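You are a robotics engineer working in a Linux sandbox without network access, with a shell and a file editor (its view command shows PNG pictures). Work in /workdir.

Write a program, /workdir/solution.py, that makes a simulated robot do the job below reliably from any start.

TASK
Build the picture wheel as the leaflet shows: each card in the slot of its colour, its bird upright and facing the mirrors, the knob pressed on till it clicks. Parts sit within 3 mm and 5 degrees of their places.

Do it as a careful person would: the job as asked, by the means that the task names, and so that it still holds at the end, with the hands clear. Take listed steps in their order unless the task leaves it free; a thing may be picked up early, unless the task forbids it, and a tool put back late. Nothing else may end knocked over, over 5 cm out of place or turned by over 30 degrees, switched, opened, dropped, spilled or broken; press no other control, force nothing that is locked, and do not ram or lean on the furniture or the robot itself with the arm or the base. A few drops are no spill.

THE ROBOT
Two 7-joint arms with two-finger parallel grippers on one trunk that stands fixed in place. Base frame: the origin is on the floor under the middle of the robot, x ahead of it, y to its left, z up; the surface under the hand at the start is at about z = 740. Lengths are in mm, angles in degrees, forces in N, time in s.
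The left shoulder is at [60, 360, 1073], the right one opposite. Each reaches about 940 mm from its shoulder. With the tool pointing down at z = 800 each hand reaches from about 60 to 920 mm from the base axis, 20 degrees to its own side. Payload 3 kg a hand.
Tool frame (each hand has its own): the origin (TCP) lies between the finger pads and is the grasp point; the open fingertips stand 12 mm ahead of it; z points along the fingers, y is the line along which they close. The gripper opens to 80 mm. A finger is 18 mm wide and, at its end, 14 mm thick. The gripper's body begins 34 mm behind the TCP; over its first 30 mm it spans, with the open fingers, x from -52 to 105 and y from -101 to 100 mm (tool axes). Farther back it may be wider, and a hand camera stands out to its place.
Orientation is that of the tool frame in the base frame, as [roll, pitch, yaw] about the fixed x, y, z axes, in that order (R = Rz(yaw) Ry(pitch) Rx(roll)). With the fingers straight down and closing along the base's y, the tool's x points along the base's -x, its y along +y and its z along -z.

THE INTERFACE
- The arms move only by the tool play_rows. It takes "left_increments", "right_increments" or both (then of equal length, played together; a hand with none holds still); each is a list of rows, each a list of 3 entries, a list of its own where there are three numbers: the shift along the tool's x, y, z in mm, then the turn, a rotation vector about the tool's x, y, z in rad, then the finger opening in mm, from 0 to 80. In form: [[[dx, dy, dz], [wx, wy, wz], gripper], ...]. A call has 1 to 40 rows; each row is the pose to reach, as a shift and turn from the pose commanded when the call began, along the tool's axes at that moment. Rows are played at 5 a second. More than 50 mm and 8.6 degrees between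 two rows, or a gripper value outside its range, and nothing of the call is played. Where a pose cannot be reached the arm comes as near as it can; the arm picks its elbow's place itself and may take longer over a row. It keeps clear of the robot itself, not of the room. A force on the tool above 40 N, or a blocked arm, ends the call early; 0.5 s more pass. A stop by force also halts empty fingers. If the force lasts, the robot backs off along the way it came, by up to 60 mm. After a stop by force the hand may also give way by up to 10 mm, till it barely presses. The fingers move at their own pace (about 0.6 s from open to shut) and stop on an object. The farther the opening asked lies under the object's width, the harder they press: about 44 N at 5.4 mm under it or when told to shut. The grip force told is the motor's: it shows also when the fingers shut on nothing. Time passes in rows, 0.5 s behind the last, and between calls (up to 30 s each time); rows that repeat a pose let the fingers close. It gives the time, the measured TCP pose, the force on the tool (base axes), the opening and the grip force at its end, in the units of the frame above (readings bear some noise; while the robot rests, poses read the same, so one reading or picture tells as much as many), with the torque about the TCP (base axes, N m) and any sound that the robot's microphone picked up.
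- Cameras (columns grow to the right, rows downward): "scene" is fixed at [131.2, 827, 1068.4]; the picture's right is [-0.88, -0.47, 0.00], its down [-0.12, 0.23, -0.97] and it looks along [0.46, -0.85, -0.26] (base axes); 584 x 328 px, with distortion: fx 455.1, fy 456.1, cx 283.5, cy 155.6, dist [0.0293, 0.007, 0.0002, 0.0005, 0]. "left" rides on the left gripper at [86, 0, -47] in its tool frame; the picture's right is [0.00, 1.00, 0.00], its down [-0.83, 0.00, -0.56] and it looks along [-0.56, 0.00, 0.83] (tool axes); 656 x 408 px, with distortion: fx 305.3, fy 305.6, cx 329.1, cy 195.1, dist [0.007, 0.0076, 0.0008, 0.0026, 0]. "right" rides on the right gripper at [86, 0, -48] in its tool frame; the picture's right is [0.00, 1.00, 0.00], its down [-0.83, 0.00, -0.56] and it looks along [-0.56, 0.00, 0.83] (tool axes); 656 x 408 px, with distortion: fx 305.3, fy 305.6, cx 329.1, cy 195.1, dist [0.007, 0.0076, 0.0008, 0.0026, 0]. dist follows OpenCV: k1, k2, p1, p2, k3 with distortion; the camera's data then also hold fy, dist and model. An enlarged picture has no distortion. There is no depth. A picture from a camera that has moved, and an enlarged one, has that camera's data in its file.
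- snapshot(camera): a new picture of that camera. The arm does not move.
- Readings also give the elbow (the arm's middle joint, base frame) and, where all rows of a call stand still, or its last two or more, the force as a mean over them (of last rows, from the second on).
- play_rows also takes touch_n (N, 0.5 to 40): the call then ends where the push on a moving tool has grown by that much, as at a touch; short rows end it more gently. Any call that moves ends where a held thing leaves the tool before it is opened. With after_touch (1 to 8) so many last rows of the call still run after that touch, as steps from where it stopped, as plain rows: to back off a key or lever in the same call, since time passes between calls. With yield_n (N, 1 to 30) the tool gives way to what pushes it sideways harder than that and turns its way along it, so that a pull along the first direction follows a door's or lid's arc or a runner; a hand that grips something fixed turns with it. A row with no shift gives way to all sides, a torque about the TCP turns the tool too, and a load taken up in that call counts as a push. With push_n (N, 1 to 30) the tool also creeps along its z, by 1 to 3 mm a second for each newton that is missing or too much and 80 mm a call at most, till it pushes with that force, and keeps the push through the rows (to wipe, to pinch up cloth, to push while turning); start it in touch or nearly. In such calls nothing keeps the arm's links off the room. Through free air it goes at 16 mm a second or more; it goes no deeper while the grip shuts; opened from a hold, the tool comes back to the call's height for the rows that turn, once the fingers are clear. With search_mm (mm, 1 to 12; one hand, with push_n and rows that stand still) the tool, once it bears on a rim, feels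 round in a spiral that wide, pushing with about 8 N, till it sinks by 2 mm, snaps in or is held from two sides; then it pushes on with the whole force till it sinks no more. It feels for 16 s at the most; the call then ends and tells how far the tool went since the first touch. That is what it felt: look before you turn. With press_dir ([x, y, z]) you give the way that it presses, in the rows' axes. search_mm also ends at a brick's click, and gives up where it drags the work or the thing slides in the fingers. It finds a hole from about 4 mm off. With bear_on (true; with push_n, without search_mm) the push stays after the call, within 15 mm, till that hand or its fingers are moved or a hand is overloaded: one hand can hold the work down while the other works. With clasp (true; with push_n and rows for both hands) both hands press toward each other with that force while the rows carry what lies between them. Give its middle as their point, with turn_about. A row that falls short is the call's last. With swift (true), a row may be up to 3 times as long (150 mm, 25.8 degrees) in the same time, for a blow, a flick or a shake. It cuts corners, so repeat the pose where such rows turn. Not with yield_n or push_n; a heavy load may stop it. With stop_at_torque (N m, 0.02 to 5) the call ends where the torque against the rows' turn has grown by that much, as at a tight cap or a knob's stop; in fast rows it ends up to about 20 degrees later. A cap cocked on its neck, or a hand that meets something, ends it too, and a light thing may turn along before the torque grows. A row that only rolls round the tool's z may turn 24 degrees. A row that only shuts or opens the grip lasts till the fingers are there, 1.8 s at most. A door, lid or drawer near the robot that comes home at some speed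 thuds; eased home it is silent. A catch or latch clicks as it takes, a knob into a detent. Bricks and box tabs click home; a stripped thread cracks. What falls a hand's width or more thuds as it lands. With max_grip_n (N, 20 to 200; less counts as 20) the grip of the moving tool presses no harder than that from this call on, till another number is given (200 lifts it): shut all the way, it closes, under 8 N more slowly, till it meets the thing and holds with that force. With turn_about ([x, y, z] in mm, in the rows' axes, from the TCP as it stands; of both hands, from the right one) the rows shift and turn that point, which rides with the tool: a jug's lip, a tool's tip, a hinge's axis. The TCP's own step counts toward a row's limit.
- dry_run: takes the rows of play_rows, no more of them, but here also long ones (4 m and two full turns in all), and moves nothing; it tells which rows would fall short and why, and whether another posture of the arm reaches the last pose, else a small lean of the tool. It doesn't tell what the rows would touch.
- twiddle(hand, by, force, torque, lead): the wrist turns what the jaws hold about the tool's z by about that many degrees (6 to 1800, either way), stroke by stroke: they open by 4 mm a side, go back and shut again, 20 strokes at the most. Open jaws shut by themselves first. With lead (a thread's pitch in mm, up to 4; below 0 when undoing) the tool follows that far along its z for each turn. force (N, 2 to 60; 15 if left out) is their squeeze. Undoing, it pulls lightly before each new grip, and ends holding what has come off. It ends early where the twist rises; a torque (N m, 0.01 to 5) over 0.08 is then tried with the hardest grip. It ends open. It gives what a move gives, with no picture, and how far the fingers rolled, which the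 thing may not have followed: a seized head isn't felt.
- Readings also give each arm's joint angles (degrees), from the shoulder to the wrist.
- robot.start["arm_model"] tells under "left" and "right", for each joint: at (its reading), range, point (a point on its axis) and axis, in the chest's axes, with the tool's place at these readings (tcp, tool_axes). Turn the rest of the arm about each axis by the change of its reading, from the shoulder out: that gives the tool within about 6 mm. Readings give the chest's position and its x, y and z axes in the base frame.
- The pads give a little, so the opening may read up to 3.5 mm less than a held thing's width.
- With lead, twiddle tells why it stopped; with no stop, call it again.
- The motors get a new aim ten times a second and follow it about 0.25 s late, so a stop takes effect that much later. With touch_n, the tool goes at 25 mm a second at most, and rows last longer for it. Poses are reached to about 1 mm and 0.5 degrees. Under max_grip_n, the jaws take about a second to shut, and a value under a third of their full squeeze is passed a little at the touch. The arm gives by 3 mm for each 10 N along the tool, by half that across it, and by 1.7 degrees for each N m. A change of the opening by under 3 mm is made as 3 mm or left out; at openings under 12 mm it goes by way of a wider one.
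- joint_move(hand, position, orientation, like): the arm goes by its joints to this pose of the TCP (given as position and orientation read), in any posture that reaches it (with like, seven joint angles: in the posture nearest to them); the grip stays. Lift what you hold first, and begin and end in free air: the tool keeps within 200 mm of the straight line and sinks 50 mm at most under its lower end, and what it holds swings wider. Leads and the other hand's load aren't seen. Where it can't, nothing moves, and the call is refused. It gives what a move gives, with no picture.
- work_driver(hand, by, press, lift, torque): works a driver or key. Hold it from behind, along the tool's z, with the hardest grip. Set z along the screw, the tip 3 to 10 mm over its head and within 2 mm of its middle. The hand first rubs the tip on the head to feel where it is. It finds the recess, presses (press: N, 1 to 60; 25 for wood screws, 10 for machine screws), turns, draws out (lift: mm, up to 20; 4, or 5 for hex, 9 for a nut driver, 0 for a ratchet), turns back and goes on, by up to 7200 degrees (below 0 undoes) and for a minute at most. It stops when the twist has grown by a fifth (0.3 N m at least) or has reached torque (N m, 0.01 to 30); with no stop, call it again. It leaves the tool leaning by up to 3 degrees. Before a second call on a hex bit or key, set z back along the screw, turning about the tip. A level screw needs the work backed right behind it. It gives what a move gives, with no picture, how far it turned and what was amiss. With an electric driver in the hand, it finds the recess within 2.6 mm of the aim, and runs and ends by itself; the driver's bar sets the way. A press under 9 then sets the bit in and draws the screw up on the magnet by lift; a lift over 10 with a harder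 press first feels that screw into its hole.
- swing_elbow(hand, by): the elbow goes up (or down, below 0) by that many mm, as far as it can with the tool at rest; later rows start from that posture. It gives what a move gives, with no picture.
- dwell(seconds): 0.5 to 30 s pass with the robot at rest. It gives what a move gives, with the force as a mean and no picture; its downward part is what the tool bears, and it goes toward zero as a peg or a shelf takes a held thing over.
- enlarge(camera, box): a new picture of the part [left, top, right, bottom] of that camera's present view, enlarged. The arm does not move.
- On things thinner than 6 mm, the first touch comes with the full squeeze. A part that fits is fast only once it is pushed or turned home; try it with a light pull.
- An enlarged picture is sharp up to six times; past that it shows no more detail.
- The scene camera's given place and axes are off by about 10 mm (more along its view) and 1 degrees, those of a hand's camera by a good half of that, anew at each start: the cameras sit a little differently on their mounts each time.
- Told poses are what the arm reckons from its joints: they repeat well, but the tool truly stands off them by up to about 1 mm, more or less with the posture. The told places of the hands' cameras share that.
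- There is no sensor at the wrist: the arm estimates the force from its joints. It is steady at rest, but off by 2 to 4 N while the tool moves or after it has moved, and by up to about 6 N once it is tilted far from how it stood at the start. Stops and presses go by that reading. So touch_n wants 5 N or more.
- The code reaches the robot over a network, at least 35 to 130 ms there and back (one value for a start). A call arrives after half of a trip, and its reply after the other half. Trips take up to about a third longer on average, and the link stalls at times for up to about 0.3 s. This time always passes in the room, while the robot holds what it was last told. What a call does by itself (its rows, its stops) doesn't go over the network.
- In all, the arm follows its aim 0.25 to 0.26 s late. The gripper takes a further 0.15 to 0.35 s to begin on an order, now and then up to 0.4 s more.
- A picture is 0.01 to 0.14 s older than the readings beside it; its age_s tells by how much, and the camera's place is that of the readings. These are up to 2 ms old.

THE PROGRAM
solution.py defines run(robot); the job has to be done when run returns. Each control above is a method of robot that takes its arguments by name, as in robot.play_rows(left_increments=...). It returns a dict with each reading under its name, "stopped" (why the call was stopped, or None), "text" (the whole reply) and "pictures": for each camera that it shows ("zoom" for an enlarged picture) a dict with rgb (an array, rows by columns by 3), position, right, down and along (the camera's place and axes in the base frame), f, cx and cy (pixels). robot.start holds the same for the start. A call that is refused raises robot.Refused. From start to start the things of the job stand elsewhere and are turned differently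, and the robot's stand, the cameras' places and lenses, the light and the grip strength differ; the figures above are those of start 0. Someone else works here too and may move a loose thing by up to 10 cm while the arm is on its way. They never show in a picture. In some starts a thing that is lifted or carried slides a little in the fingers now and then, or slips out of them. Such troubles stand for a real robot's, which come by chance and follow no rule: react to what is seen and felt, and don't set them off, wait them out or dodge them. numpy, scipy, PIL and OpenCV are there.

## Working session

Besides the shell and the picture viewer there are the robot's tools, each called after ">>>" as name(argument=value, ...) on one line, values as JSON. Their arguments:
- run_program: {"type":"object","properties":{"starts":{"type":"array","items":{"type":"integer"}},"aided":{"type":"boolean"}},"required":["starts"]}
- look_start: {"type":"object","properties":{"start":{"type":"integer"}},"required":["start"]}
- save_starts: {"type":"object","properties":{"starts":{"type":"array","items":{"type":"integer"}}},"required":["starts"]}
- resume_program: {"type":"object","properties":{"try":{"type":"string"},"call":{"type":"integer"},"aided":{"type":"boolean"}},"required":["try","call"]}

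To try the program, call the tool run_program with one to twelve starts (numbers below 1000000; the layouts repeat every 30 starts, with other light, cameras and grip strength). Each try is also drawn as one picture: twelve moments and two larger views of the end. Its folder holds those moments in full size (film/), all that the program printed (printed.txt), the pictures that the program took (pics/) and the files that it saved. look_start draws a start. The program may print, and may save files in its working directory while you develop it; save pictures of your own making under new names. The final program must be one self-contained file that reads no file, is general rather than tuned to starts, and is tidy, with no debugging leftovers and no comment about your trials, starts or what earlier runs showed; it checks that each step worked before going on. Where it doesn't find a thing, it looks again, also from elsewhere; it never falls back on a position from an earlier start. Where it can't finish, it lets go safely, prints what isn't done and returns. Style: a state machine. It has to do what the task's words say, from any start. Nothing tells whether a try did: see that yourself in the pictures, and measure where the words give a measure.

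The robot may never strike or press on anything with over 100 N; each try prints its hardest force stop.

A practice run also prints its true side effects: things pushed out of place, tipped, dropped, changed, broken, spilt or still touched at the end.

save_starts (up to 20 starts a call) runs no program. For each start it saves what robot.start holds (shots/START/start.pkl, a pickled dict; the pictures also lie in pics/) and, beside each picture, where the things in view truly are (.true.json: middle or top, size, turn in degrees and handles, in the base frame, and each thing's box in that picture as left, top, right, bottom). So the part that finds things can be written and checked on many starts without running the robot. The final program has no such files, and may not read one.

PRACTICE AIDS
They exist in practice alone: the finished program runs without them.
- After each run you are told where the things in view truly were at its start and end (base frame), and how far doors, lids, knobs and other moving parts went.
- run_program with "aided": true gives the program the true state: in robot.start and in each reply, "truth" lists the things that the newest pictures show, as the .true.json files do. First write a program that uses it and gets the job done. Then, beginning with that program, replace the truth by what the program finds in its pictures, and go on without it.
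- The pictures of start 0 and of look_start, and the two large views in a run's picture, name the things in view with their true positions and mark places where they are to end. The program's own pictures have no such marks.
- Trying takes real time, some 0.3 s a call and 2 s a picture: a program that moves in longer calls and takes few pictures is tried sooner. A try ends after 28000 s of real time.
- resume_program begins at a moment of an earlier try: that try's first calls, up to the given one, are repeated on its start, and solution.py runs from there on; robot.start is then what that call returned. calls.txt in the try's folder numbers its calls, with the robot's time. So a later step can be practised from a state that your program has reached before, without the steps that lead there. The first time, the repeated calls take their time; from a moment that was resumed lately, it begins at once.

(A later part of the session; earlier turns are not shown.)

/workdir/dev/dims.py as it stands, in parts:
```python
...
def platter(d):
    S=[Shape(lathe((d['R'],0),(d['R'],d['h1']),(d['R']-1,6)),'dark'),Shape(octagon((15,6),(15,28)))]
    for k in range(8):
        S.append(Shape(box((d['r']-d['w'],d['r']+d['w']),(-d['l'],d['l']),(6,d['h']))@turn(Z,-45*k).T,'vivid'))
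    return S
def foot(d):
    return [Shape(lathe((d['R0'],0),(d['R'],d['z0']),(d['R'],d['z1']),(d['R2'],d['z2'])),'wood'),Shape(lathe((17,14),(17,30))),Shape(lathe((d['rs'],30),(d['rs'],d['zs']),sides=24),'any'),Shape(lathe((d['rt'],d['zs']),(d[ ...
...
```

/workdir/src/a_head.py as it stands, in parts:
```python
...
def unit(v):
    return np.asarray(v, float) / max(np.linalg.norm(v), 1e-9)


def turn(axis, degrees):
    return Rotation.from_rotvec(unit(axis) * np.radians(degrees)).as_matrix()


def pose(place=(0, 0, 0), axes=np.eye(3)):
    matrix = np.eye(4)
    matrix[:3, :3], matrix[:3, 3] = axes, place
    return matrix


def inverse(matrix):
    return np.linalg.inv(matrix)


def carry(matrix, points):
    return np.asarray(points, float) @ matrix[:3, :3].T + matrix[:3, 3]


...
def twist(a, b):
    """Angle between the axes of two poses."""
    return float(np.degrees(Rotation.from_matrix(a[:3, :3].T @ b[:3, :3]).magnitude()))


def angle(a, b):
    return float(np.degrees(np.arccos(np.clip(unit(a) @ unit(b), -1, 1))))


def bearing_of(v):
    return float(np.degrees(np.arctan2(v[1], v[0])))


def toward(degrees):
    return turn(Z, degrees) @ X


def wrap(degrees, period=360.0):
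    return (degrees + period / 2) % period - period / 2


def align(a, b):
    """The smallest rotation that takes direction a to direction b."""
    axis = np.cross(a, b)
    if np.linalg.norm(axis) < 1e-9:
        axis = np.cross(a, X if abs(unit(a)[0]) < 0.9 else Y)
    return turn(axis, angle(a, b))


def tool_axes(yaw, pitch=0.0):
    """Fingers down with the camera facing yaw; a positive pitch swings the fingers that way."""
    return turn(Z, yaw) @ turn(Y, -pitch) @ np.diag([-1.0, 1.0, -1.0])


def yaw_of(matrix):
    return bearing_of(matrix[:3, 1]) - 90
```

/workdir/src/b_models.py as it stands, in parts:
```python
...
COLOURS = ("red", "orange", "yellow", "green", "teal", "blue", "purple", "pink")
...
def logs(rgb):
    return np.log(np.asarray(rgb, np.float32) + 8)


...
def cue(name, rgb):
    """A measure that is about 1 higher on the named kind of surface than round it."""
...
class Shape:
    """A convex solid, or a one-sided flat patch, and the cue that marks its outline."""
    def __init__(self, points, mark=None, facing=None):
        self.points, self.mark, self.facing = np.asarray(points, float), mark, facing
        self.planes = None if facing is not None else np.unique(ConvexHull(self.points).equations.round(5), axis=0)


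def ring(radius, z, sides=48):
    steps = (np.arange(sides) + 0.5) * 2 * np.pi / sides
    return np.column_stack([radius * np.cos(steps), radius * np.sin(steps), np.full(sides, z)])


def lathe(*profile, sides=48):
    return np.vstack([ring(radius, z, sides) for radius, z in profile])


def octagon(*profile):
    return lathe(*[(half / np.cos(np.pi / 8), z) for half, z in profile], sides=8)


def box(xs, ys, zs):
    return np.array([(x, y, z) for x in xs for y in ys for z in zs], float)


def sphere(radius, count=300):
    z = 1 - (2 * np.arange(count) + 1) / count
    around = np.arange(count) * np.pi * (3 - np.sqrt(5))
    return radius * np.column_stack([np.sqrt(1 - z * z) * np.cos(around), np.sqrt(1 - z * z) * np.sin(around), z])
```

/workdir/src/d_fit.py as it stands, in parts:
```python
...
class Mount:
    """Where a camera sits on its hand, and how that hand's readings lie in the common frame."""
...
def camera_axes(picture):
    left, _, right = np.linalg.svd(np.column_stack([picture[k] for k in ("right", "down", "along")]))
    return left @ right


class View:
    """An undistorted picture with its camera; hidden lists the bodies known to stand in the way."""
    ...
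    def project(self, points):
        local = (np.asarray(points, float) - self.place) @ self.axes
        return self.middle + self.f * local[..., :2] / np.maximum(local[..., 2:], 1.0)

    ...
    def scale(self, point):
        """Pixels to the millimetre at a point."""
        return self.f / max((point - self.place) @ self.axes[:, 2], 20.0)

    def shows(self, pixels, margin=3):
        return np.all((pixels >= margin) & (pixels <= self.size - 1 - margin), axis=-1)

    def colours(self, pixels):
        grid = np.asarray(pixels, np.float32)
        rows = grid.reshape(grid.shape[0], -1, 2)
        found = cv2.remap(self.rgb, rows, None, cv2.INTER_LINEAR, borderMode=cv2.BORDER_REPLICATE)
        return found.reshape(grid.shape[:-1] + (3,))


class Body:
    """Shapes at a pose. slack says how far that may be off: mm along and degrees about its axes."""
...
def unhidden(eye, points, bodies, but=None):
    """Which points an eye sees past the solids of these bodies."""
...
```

View /workdir/tmp/a.png

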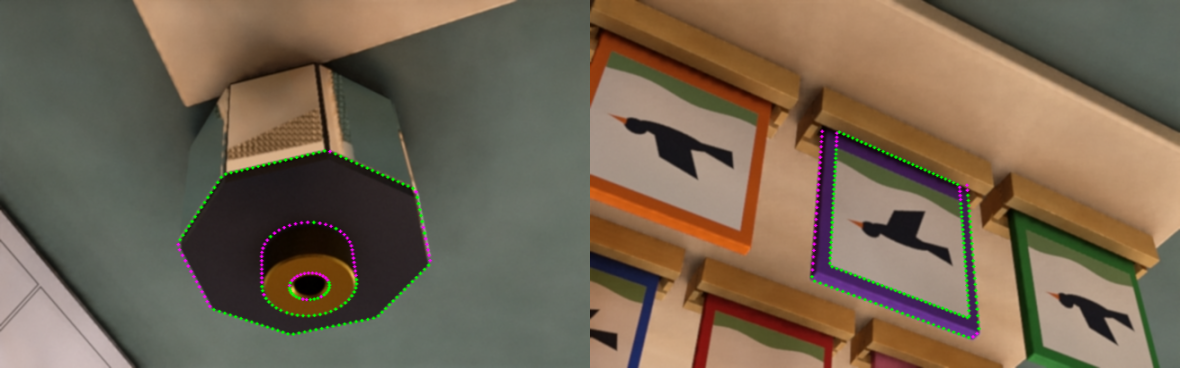

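```bash
cd /workdir
cat > src/c_parts.py <<'E'

# Each part's z is its axis. Bearing and knob have their origin in the middle, the others at the foot.
# A card's x points out of its picture, the knob's hole opens toward -z, and the red slot lies at +x.
TIP_HEIGHT, SLOT_RADIUS, DISC, SLOT_DEPTH, CARD_HEIGHT = 119.0, 70.0, 6.0, 9.0, 52.0
SEAT = {"bearing": 35.0, "platter": 40.0, "drum": 46.0, "knob": 120.0}
UNDERSIDE = {"bearing": 5.0, "knob": 11.0}
BOARD = 8.0

TIP = Shape(lathe((3, 109), (3, 118), (2, TIP_HEIGHT), sides=24), "any")
SPINDLE = [Shape(lathe((4, 30), (4, 109), sides=24), "any"), TIP]
SLOTS = [pose(axes=turn(Z, -45 * k)) @ pose((SLOT_RADIUS, 0, DISC), turn(Z, 180)) for k in range(8)]
SLOT_BLOCK = box((-6.8, 6.8), (-23.5, 23.5), (0, SLOT_DEPTH))
HOLDER = Shape(box((-5.5, 5.5), (-23.5, 23.5), (0, SLOT_DEPTH)))
MODELS = {
    "foot": [Shape(lathe((59.8, 0), (60, 1), (60, 8), (55, 11.8)), "wood"), Shape(lathe((17, 12), (17, 30)))] + SPINDLE,
    "bearing": [Shape(lathe((13.4, -5), (14, -4.4), (14, 4.4), (13.4, 5)), "brass"),
                Shape(ring(5.4, 5, 32), "any", Z), Shape(ring(5.4, -5, 32), "any", -Z)],
    "platter": [Shape(lathe((85, 0), (85, 5), (84, DISC)), "dark"), Shape(octagon((15, DISC), (15, 28)))]
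               + [Shape(carry(slot, SLOT_BLOCK), "vivid") for slot in SLOTS],
    "drum": [Shape(octagon((33.3, 0), (33.3, 47.5))), Shape(octagon((33.7, 48), (33.7, 50)), "dark"),
             Shape(lathe((13, 50), (13, 61.4), (12.4, 62)), "brass"), Shape(ring(5.5, 62, 32), "any", Z)],
    "knob": [Shape(sphere(12.03), "ball")],
}
for _colour in COLOURS:
    MODELS[_colour] = [Shape(box((-1.5, 1.5), (-20, 20), (0, CARD_HEIGHT)), _colour),
                       Shape(box((1.5,), (-17.6, 17.6), (13, 49.3)), "pale", X)]
MIDDLE = {"foot": 59.0, "bearing": 0.0, "platter": 10.0, "drum": 45.0, "knob": 0.0, **dict.fromkeys(COLOURS, 28.0)}
EXTENT = {"foot": 75.0, "bearing": 24.0, "platter": 92.0, "drum": 52.0, "knob": 21.0, **dict.fromkeys(COLOURS, 38.0)}

PALM = [Shape(box((-23, 23), (-102, 102), (-34, -100))), Shape(box((-53, -28), (-22, 22), (-44, -90))),
        Shape(box((66, 106), (-17, 17), (-29, -68))), Shape(box((20, 75), (-10, 10), (-46, -85))),
        Shape(lathe((52, -95), (60, -260), sides=8))]


def fingers(opening):
    inner = opening / 2
    pad = box((-9.5, 9.5), (inner - 0.3, inner + 14), (-9, 12))
    shank = np.vstack([box((-10.5, 10.5), (inner + 6, inner + 16), (-9,)), box((-12, 12), (inner + 6, inner + 32), (-34,))])
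    return [Shape(points * (1, side, 1)) for side in (1, -1) for points in (pad, shank)]


def middle_of(name, at):
    return carry(at, Z * MIDDLE[name])


def lowest(shapes, at):
    return min(carry(at, shape.points)[:, 2].min() for shape in shapes)


def cloud(shapes, at):
    """Points a few millimetres apart on the edges and faces of solid shapes."""
    parts = []
    for shape in shapes:
        if shape.planes is not None:
            if shape.cloud is None:
                corners = shape.points[ConvexHull(shape.points).simplices]
                steps = int(np.clip(np.ptp(shape.points, axis=0).max() / 4, 2, 60))
                mixes = np.array([(i, j, steps - i - j) for i in range(steps + 1) for j in range(steps + 1 - i)]) / steps
                points = np.vstack([shape.points, (mixes @ corners).reshape(-1, 3)])
                cell = max(3.0, np.ptp(shape.points, axis=0).max() / 35)
                shape.cloud = points[np.unique(np.round(points / cell), axis=0, return_index=True)[1]]
            parts.append(shape.cloud)
    return carry(at, np.vstack(parts))


def clearance(shapes, at, points):
    """Roughly how far these solids, at a pose, stay from a cloud of points."""
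    local = carry(inverse(at), points)
    least = 50.0
    for shape in shapes:
        near = local[np.all((local > shape.points.min(axis=0) - 50) & (local < shape.points.max(axis=0) + 50), axis=1)]
        if len(near) and shape.planes is not None:
            least = min(least, (near @ shape.planes[:, :3].T + shape.planes[:, 3]).max(axis=1).min())
    return least

E
sed -i 's/self.points, self.mark, self.facing = np.asarray(points, float), mark, facing/self.points, self.mark, self.facing, self.cloud = np.asarray(points, float), mark, facing, None/' src/b_models.py
cat > src/e_find.py <<'E'

# ---------------------------------------------------------------- finding things in one picture

WORKSPACE = ((230.0, 960.0), (-620.0, 620.0))
GOOD = 0.5


def stain(name, rgb):
    """How much each pixel, from 0 to 1, has the colour of the named thing."""
    if name in COLOURS:
        return cue(name, rgb)
    log = logs(rgb)
    warm, blue, light = log[..., 0] - log[..., 1], log[..., 2] - log[..., 1], rgb.max(axis=-1)
    table = (warm < 0.02) & (warm > -0.42) & (blue < 0.1) & (blue > -0.42)
    usual = np.median(light[table]) if table.mean() > 0.03 else 120.0
    if name == "table":
        found = table
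    elif name == "paper":
        found = (np.abs(warm - 0.04) < 0.1) & (np.abs(blue + 0.02) < 0.12) & (light > 1.2 * usual)
    elif name == "foot":
        found = (warm > 0.3) & (warm < 0.85) & (blue > -0.85) & (blue < -0.15) & (light < 1.6 * usual)
    elif name == "bearing":
        found = (blue < -0.8) & (warm > 0.15) & (warm < 0.75)
    elif name == "knob":
        found = (warm > 0.8) & (blue > -0.6) & (blue < 0.15)
    else:
        found = (light < 0.85 * usual) & (warm > -0.04) & (warm < 0.4) & (blue > -0.28) & (blue < 0.3)
    return found.astype(np.float32)


def from_above(view, picture, z, cell):
    """A one-channel picture laid onto a level: the map, where it is known, and its cells' places."""
    xs, ys = (np.arange(low, high, cell) for low, high in WORKSPACE)
    places = np.stack([*np.meshgrid(xs, ys, indexing="ij"), np.full((len(xs), len(ys)), z)], axis=-1)
    pixels = view.project(places).astype(np.float32)
    known = view.shows(pixels, 0) & ((places - view.place) @ view.axes[:, 2] > 20)
    return cv2.remap(picture, pixels, None, cv2.INTER_LINEAR) * known, known, places


def disc_filter(radius):
    steps = np.arange(-int(radius) - 1, int(radius) + 2)
    kernel = (np.hypot(*np.meshgrid(steps, steps)) <= radius).astype(np.float32)
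    return kernel / kernel.sum()


def spots_of(view, name, z, radius, count):
    """Places on a level where a round patch of the thing's colour stands out, the best first."""
    cell = max(1.5, radius / 12)
    picture = stain(name, view.rgb)
    if name in COLOURS:
        picture = cv2.GaussianBlur(picture, (0, 0), 1.5)
    laid, _, places = from_above(view, picture, z, cell)
    inner, outer = (cv2.filter2D(laid, -1, disc_filter(radius * k / cell)) for k in (1, 1.4))
    score = inner - (1.96 * outer - inner) / 0.96
    found = []
    while len(found) < count and score.max() > (0.012 if name in COLOURS else 0.15):
        row, column = np.unravel_index(np.argmax(score), score.shape)
        found.append(places[row, column])
        cv2.circle(score, (int(column), int(row)), int(1.3 * radius / cell), 0.0, -1)
    return found


def colour_share(view, name, points, hidden):
    """The mean colour cue at those of the points that can be seen, and how many those are."""
    seen = view.shows(view.project(points)) & unhidden(view.place, points, hidden + view.hidden)
    if not seen.any():
        return 0.0, 0
    return float(cue(name, view.colours(view.project(points[seen]))).mean()), int(seen.sum())


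def red_first(views, platter, hidden):
    """Turns a platter's pose by eighths till its slots have their colours; tells how well they do."""
    rim = box((-5.5, 5.5), np.linspace(-20, 20, 6), (SLOT_DEPTH,))
    votes, seen = np.zeros((8, 8)), np.zeros(8)
    for view in views:
        for k, slot in enumerate(SLOTS):
            points = carry(platter.pose @ slot, rim)
            points = points[view.shows(view.project(points)) & unhidden(view.place, points, hidden + view.hidden)]
            if len(points):
                rgb = view.colours(view.project(points))
                votes[k] += [cue(colour, rgb).sum() for colour in COLOURS]
                seen[k] += len(points)
    scores = [np.trace(np.roll(votes, -k, axis=0)) for k in range(8)]
    platter.pose = platter.pose @ pose(axes=turn(Z, -45 * int(np.argmax(scores))))
    return max(scores) / max(seen.sum(), 12)


def find_leaflet(views, table):
    """A wedge that holds the standing leaflet, from the near edge of its paper; None if unseen."""
    points = []
    for view in views:
        paper = cv2.morphologyEx(stain("paper", view.rgb), cv2.MORPH_OPEN, np.ones((3, 3), np.uint8))
        laid, _, places = from_above(view, paper, table, 3.0)
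        green = from_above(view, stain("table", view.rgb), table, 3.0)[0]
        before = cv2.blur(green, (1, 5), anchor=(0, 4))
        edge = (np.roll(laid, -2, axis=0) > 0.5) & (before > 0.7)
        edge[-2:] = False
        points.append(places[edge])
    points = np.vstack(points)[:, :2]
    best, most = None, 40
    for heading in np.arange(-40, 40.1, 1.0):
        depth = points @ toward(heading)[:2]
        counts, bounds = np.histogram(depth, np.arange(300, 1100, 4.0))
        counts = np.convolve(counts, np.ones(2), "valid")
        if counts.max() > most:
            best, most = (heading, bounds[np.argmax(counts) + 1]), counts.max()
    if best is None:
        return None
    local = points @ turn(Z, best[0])[:2, :2]
    low, high = np.percentile(local[np.abs(local[:, 0] - best[1]) < 6, 1], (1, 99))
    spare = max(10.0, 420 - (high - low))
    ends = (low - spare, high + spare)
    wedge = np.vstack([box((0, 200), ends, (0,)), box((170, 200), ends, (268,))])
    return Body([Shape(wedge)], pose(toward(best[0]) * best[1] + Z * table, turn(Z, best[0])))


def clutter(view, tool, inner, outer, levels):
    """How many sharp edges (boards, pegs, holders) the picture shows where the fingers will sweep."""
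    side = [(x, s * y, 12.0) for s in (1, -1) for x in np.linspace(-10.5, 10.5, 15) for y in np.arange(inner, outer, 1.2)]
    points = carry(tool, side)
    pixels = np.vstack([view.project(points * (1, 1, 0) + Z * z) for z in levels])
    step = max(1.5, 0.5 * view.scale(tool[:3, 3]))
    around = logs(view.colours(pixels[:, None] + np.array([(1, 0), (-1, 0), (0, 1), (0, -1)]) * step))
    slope = np.hypot(*(np.abs(around[:, k] - around[:, k + 1]).max(axis=1) for k in (0, 2)))
    return float(np.mean(slope > 0.2))


def find_hole(view, centre):
    """The direction in which the knob's hole opens and how plainly it shows in this view."""
    eye = unit(view.place - centre)
    ways = sphere(1.0, 900)
    ways = ways[ways @ eye > np.cos(np.radians(66))]
    for spacing in (None, 2.5, 1.0):
        if spacing is not None:
            steps = np.radians(spacing) * np.arange(-3, 4)
            ways = (box(steps, steps, (1,)) / np.sqrt(1 + np.add.outer(steps ** 2, steps ** 2).reshape(-1, 1))) @ align(Z, best).T
        across = np.cross(ways, unit(np.cross(eye, (0.3, 0.5, 0.8))))
        across /= np.linalg.norm(across, axis=1, keepdims=True)
        frames = np.stack([across, np.cross(ways, across), ways], axis=1)
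        levels = []
        for radius, height in ((1.4, 10.0), (2.7, 10.0), (5.6, 10.6)):
            points = centre + ring(radius, height, 16) @ frames
            seen = unhidden(view.place, points.reshape(-1, 3), view.hidden).reshape(-1, 16)
            seen &= (points - centre) @ eye > 2
            levels.append(np.where(seen, logs(view.colours(view.project(points)))[..., 0], np.nan))
        step = np.minimum(levels[2] - np.fmax(levels[0], levels[1]), 1.0)
        usable = np.isfinite(step).sum(axis=1) >= 11
        ranked = np.sort(np.where(np.isfinite(step), step, 0.3), axis=1)
        score = np.where(usable, 0.6 * ranked[:, :6].mean(axis=1) + 0.4 * ranked.mean(axis=1), -1)
        best = ways[np.argmax(score)]
    return best, float(score.max())

E
cat > src/f_hand.py <<'E'

# ---------------------------------------------------------------- moving a hand

class Trouble(Exception):
    """A step did not go as it should."""


class Hand:
    """One arm with its gripper and camera. All hands share one list, whose item is the last reading."""

    def __init__(self, robot, name, readings):
        self.robot, self.name, self.readings = robot, name, readings
        self.side = 1 if name == "left" else -1
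        picture = robot.start["pictures"][name]
        self.mount = Mount(picture, np.array(self.read("position")))
        self.lens = self.tool[:3, :3].T @ camera_axes(picture)
        self.f, self.middle = picture["f"], np.array([picture["cx"], picture["cy"]])
        self.size = np.array(picture["rgb"].shape[1::-1])
        self.opening = 80.0
        self.part, self.hold, self.hold_width = None, None, 0.0
        self.heard = ""

    def read(self, key):
        return self.readings[0][f"{self.name}_{key}"]

    @property
    def tool(self):
        axes = Rotation.from_euler("xyz", self.read("orientation"), degrees=True).as_matrix()
        return pose(self.read("position") + self.mount.offset, axes)

    @property
    def width(self):
        return self.read("grip_width")

    @property
    def eye(self):
        """The camera's pose in the tool frame."""
        return pose(self.lens @ self.mount.place, self.lens @ self.mount.axes)

    @property
    def load(self):
        """The pose of the part in the fingers."""
        return self.tool @ self.hold

    def body(self):
        return Body(fingers(self.width) + PALM, self.tool)

    def roll(self, at):
        """A pose's yaw on the wrist's own scale: 0 in the middle of its range, not wrapped within it."""
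        return wrap(yaw_of(at) + 80 * self.side)

    def play(self, rows, **options):
        try:
            reply = self.robot.play_rows(**{f"{self.name}_increments": rows}, **options)
        except self.robot.Refused as refusal:
            raise Trouble(f"a move was refused: {refusal}") from refusal
        self.readings[0] = reply
        self.heard += reply["text"]
        if self.part and self.opening == 0 and self.width < min(self.hold_width - 4, 0.5 * self.hold_width) + 3 * (self.hold_width < 6):
            part, self.part = self.part, None
            raise Trouble(f"the {part} slipped out of the fingers")
        return reply["stopped"]

    def between(self, start, end, shares):
        """Poses on the way from start to end, turning the way round that the wrist allows."""
        swing = self.roll(end) - self.roll(start)
        rest = Rotation.from_matrix(start[:3, :3].T @ turn(Z, -swing) @ end[:3, :3]).as_rotvec()
        return [pose(start[:3, 3] + share * (end[:3, 3] - start[:3, 3]),
                     turn(Z, share * swing) @ start[:3, :3] @ Rotation.from_rotvec(share * rest).as_matrix())
                for share in shares]

    def move(self, *targets, step=40.0, rest=0, **options):
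        """Goes through the poses in straight lines, step mm a row; tells why it stopped, if it did."""
        path, last = [], self.tool
        for target in targets:
            swing = abs(self.roll(target) - self.roll(last))
            bend = twist(pose(axes=turn(Z, self.roll(target) - self.roll(last))) @ last, target)
            count = int(np.ceil(max(gap(last, target) / step, (swing + bend) / 8.0, 1e-3)))
            path += self.between(last, target, np.arange(1, count + 1) / count)
            last = target
        path += [last] * rest
        origin = self.tool
        while path:
            rows = []
            while path and len(rows) < 40 and (not rows or abs(self.roll(path[0]) - self.roll(origin)) < 150):
                last = path.pop(0)
                change = inverse(origin) @ last
                rows.append([change[:3, 3].tolist(), Rotation.from_matrix(change[:3, :3]).as_rotvec().tolist(), self.opening])
            stopped = self.play(rows, **options)
            if stopped:
                return stopped
            origin = last
        return None

    def reach(self, *targets, **options):
        """Like move, through free air: the last pose has to be reached."""
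        for _ in range(2):
            stopped = self.move(*targets, **options)
            if gap(self.tool, targets[-1]) < 5 and twist(self.tool, targets[-1]) < 3:
                return
            if stopped:
                break
            targets = targets[-1:]
        raise Trouble(f"the {self.name} hand did not get where it should")

    def settle(self, target, within=0.45):
        """Takes out most of what is left between the tool and a pose."""
        for _ in range(4):
            if gap(self.tool, target) < within and twist(self.tool, target) < 0.5:
                return
            far = gap(self.tool, target) > 2 or twist(self.tool, target) > 2
            self.move(self.between(self.tool, target, [1.0 if far else 0.7])[0], step=12)

    def lower(self, target, touch=8.0, step=4.0):
        """Goes slowly to a pose till something is met; tells how far above the pose that left it."""
        for _ in range(2):
            before = np.array(self.read("wrist_force"))
            stopped = self.move(target, step=step, touch_n=touch)
            left = self.tool[2, 3] - target[2, 3]
            if not stopped or left < 1.5 or np.linalg.norm(self.read("wrist_force") - before) > 0.5 * touch:
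                break
        return left

    def grip(self, opening, force=None):
        self.opening = float(opening)
        still = [[0.0] * 3, [0.0] * 3, self.opening]
        self.play([still] * 2, **({"max_grip_n": force} if force else {}))

    def release(self, opening):
        self.part = None
        self.grip(min(opening, 80.0))

    def vantage(self, point, distance, yaw, pitch):
        """The tool's pose from which the camera looks straight at a point."""
        axes = tool_axes(yaw, pitch)
        return pose(point - axes @ (self.eye[:3, 3] + distance * self.eye[:3, 2]), axes)

    def look(self, point=None, radius=None, hidden=()):
        """A picture that holds a ball of this radius round a point, or else the whole view."""
        half, middle = self.size / 2, self.size / 2
        if point is not None:
            local = carry(inverse(self.tool @ self.eye), point)
            if local[2] > 20:
                slant = np.linalg.norm(local) / local[2]
                half = half * np.clip(radius * slant * self.f / local[2] / half[1], 1 / 6, 1)
                middle = np.clip(self.middle + self.f * local[:2] / local[2], half, self.size - half)
        corners = np.round(np.concatenate([middle - half, middle + half])).astype(int).tolist()
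        picture = self.robot.enlarge(camera=self.name, box=corners)["pictures"]["zoom"]
        return View(picture, self.read("position"), self.mount, [Body(fingers(self.width), self.tool), *hidden])

E
python3 - <<'E'
s=open('src/f_hand.py').read()
s=s.replace("self.width < min(self.hold_width - 4, 0.5 * self.hold_width) + 3 * (self.hold_width < 6):","self.width < 0.5 * self.hold_width:")
open('src/f_hand.py','w').write(s)
E
cat > dev/t_find.py <<'E'
import pickle,sys,time,json
for f in ['a_head','b_models','c_parts','d_fit','e_find']: exec(open(f'src/{f}.py').read())
np.set_printoptions(precision=2,suppress=True,linewidth=200)
TN={'foot':'walnut wheel foot','bearing':'brass bearing','platter':'slotted platter','drum':'mirror drum','knob':'ball knob'}
for s in (2,18,4):
    L=pickle.load(open(f'runs/008_start{s}/log.pkl','rb'));M={};T=L[1]['truth']
    for e in L:
        h=e['hand'];p=e['state'][h+'_position'];M.setdefault(h,Mount(e['pic'],p))
        e['tool']=pose(p,Rotation.from_euler('xyz',e['state'][h+'_orientation'],degrees=True).as_matrix())
        e['view']=View(e['pic'],p,M[h],[Body(fingers(e['state'][h+'_grip_width']),e['tool'])])
    lf=find_leaflet([L[0]['view'],L[1]['view']],740); t=T['picture wheel leaflet']
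    print(s,'leaflet',carry(lf.pose,lf.shapes[0].points[:4].mean(0)),bearing_of(lf.pose[:3,0]),np.ptp(lf.shapes[0].points[:,1]),t['centre'],t['yaw']+90)
    for n,v,z,r in [('foot',0,748,58),('platter',0,754,58),('bearing',0,753,14),('drum',1,798,32),('knob',1,755,12)]+[(c,16,778,24) for c in COLOURS]:
        print(n,[int(np.linalg.norm((p-T[TN.get(n,n+' bird card')]['centre'])[:2])) for p in spots_of(L[v]['view'],n,z,r,4)],end=' ')
    print()
    for i in (19,20,21,22,23):
        e=L[i];v=e['view']
        c=np.array(T['ball knob']['centre']) if i<21 else carry(pose(e['state']['right_position'],Rotation.from_euler('xyz',e['state']['right_orientation'],degrees=True).as_matrix()),Z*6)
        if i>21: v.hidden.append(Body(fingers(22),pose(e['state']['right_position'],Rotation.from_euler('xyz',e['state']['right_orientation'],degrees=True).as_matrix())))
        hid=v.hidden;v.hidden=[]
        b=fit([v],[Body(MODELS['knob'],pose(c),(10,10,10,0,0,0))],9)
        w,sc=find_hole(v,b.place);print('   knob',i,'q %.2f'%b.quality,b.place-c,w,'score %.2f'%sc,'alpha %.0f'%angle(w,-Z),T['ball knob']['tilt'])
E
python3 dev/t_find.py
```

```text
Traceback (most recent call last):
  File "/workdir/dev/t_find.py", line 11, in <module>
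    lf=find_leaflet([L[0]['view'],L[1]['view']],740); t=T['picture wheel leaflet']
                                                        ~^^^^^^^^^^^^^^^^^^^^^^^^^
KeyError: 'picture wheel leaflet'
```

```bash
cd /workdir; ls -R src dev | head -60; cat src/a_head.py src/b_models.py
```

```text
dev:
base.py
cols.py
dims.py
ex1.py
ex2.py
ex3.py
ex4.py
hd.py
layouts.py
mont.py
t_find.py

src:
a_head.py
b_models.py
c_parts.py
d_fit.py
e_find.py
f_hand.py
"""Builds the picture wheel: bearing, platter, mirror drum, eight bird cards and the knob.

Every part is found by its colour and then measured by fitting its outline to enlarged pictures of
the hand cameras, which calibrate themselves on the foot. The left hand threads on bearing and
platter, the right hand the rest, and whichever hand is free watches from the side. A state machine
takes the leaflet's steps in order and checks each in new pictures before it goes on.
Lengths are in mm and angles in degrees; a pose is a 4 x 4 matrix in the base frame.
"""
import cv2
import numpy as np
from scipy.spatial import ConvexHull
from scipy.spatial.transform import Rotation

# ---------------------------------------------------------------- geometry

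X, Y, Z = np.eye(3)


def unit(v):
    return np.asarray(v, float) / max(np.linalg.norm(v), 1e-9)


def turn(axis, degrees):
    return Rotation.from_rotvec(unit(axis) * np.radians(degrees)).as_matrix()


def pose(place=(0, 0, 0), axes=np.eye(3)):
    matrix = np.eye(4)
    matrix[:3, :3], matrix[:3, 3] = axes, place
    return matrix


def inverse(matrix):
    return np.linalg.inv(matrix)


def carry(matrix, points):
    return np.asarray(points, float) @ matrix[:3, :3].T + matrix[:3, 3]


def shifted(matrix, by):
    return pose(matrix[:3, 3] + by, matrix[:3, :3])


def gap(a, b):
    """Distance between the origins of two poses."""
    return float(np.linalg.norm(a[:3, 3] - b[:3, 3]))


def twist(a, b):
    """Angle between the axes of two poses."""
    return float(np.degrees(Rotation.from_matrix(a[:3, :3].T @ b[:3, :3]).magnitude()))


def angle(a, b):
    return float(np.degrees(np.arccos(np.clip(unit(a) @ unit(b), -1, 1))))


def bearing_of(v):
    return float(np.degrees(np.arctan2(v[1], v[0])))


def toward(degrees):
    return turn(Z, degrees) @ X


def wrap(degrees, period=360.0):
    return (degrees + period / 2) % period - period / 2


def align(a, b):
    """The smallest rotation that takes direction a to direction b."""
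    axis = np.cross(a, b)
    if np.linalg.norm(axis) < 1e-9:
        axis = np.cross(a, X if abs(unit(a)[0]) < 0.9 else Y)
    return turn(axis, angle(a, b))


def tool_axes(yaw, pitch=0.0):
    """Fingers down with the camera facing yaw; a positive pitch swings the fingers that way."""
    return turn(Z, yaw) @ turn(Y, -pitch) @ np.diag([-1.0, 1.0, -1.0])


def yaw_of(matrix):
    return bearing_of(matrix[:3, 1]) - 90


# ---------------------------------------------------------------- what the parts look like

COLOURS = ("red", "orange", "yellow", "green", "teal", "blue", "purple", "pink")
HUES = dict(zip(COLOURS, ((1, 11), (23, 10), (47, 11), (115, 28), (181, 22), (223, 20), (276, 20), (330, 18))))


def logs(rgb):
    return np.log(np.asarray(rgb, np.float32) + 8)


def hue_and_strength(rgb):
    rgb = np.asarray(rgb, np.float32)
    red, green, blue = rgb[..., 0], rgb[..., 1], rgb[..., 2]
    hue = cv2.cvtColor(rgb.reshape(-1, 1, 3), cv2.COLOR_RGB2HSV)[:, 0, 0].reshape(red.shape)
    high, low = np.maximum(np.maximum(red, green), blue), np.minimum(np.minimum(red, green), blue)
    return hue, (high - low) / (high + 12)


def cue(name, rgb):
    """A measure that is about 1 higher on the named kind of surface than round it."""
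    if name in HUES:
        hue, strength = hue_and_strength(rgb)
        middle, width = HUES[name]
        weak = {"pink": 0.12, "orange": 0.55, "yellow": 0.55, "red": 0.45}.get(name, 0.3)
        return np.clip((strength - weak) / 0.18, 0, 1) * np.clip(1.6 - np.abs(wrap(hue - middle)) / width, 0, 1)
    if name in ("vivid", "pale"):
        return hue_and_strength(rgb)[1] * (4.0 if name == "vivid" else -6.0)
    log = logs(rgb)
    red, green, blue = log[..., 0], log[..., 1], log[..., 2]
    if name == "dark":
        return -(red + green + blue) * 0.8
    if name == "brass":
        return (green - blue) * 2.5
    return (red - green) * (3.5 if name == "wood" else 2.0)


class Shape:
    """A convex solid, or a one-sided flat patch, and the cue that marks its outline."""

    def __init__(self, points, mark=None, facing=None):
        self.points, self.mark, self.facing, self.cloud = np.asarray(points, float), mark, facing, None
        self.planes = None if facing is not None else np.unique(ConvexHull(self.points).equations.round(5), axis=0)


def ring(radius, z, sides=48):
    steps = (np.arange(sides) + 0.5) * 2 * np.pi / sides
    return np.column_stack([radius * np.cos(steps), radius * np.sin(steps), np.full(sides, z)])


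def lathe(*profile, sides=48):
    return np.vstack([ring(radius, z, sides) for radius, z in profile])


def octagon(*profile):
    return lathe(*[(half / np.cos(np.pi / 8), z) for half, z in profile], sides=8)


def box(xs, ys, zs):
    return np.array([(x, y, z) for x in xs for y in ys for z in zs], float)


def sphere(radius, count=300):
    z = 1 - (2 * np.arange(count) + 1) / count
    around = np.arange(count) * np.pi * (3 - np.sqrt(5))
    return radius * np.column_stack([np.sqrt(1 - z * z) * np.cos(around), np.sqrt(1 - z * z) * np.sin(around), z])
```

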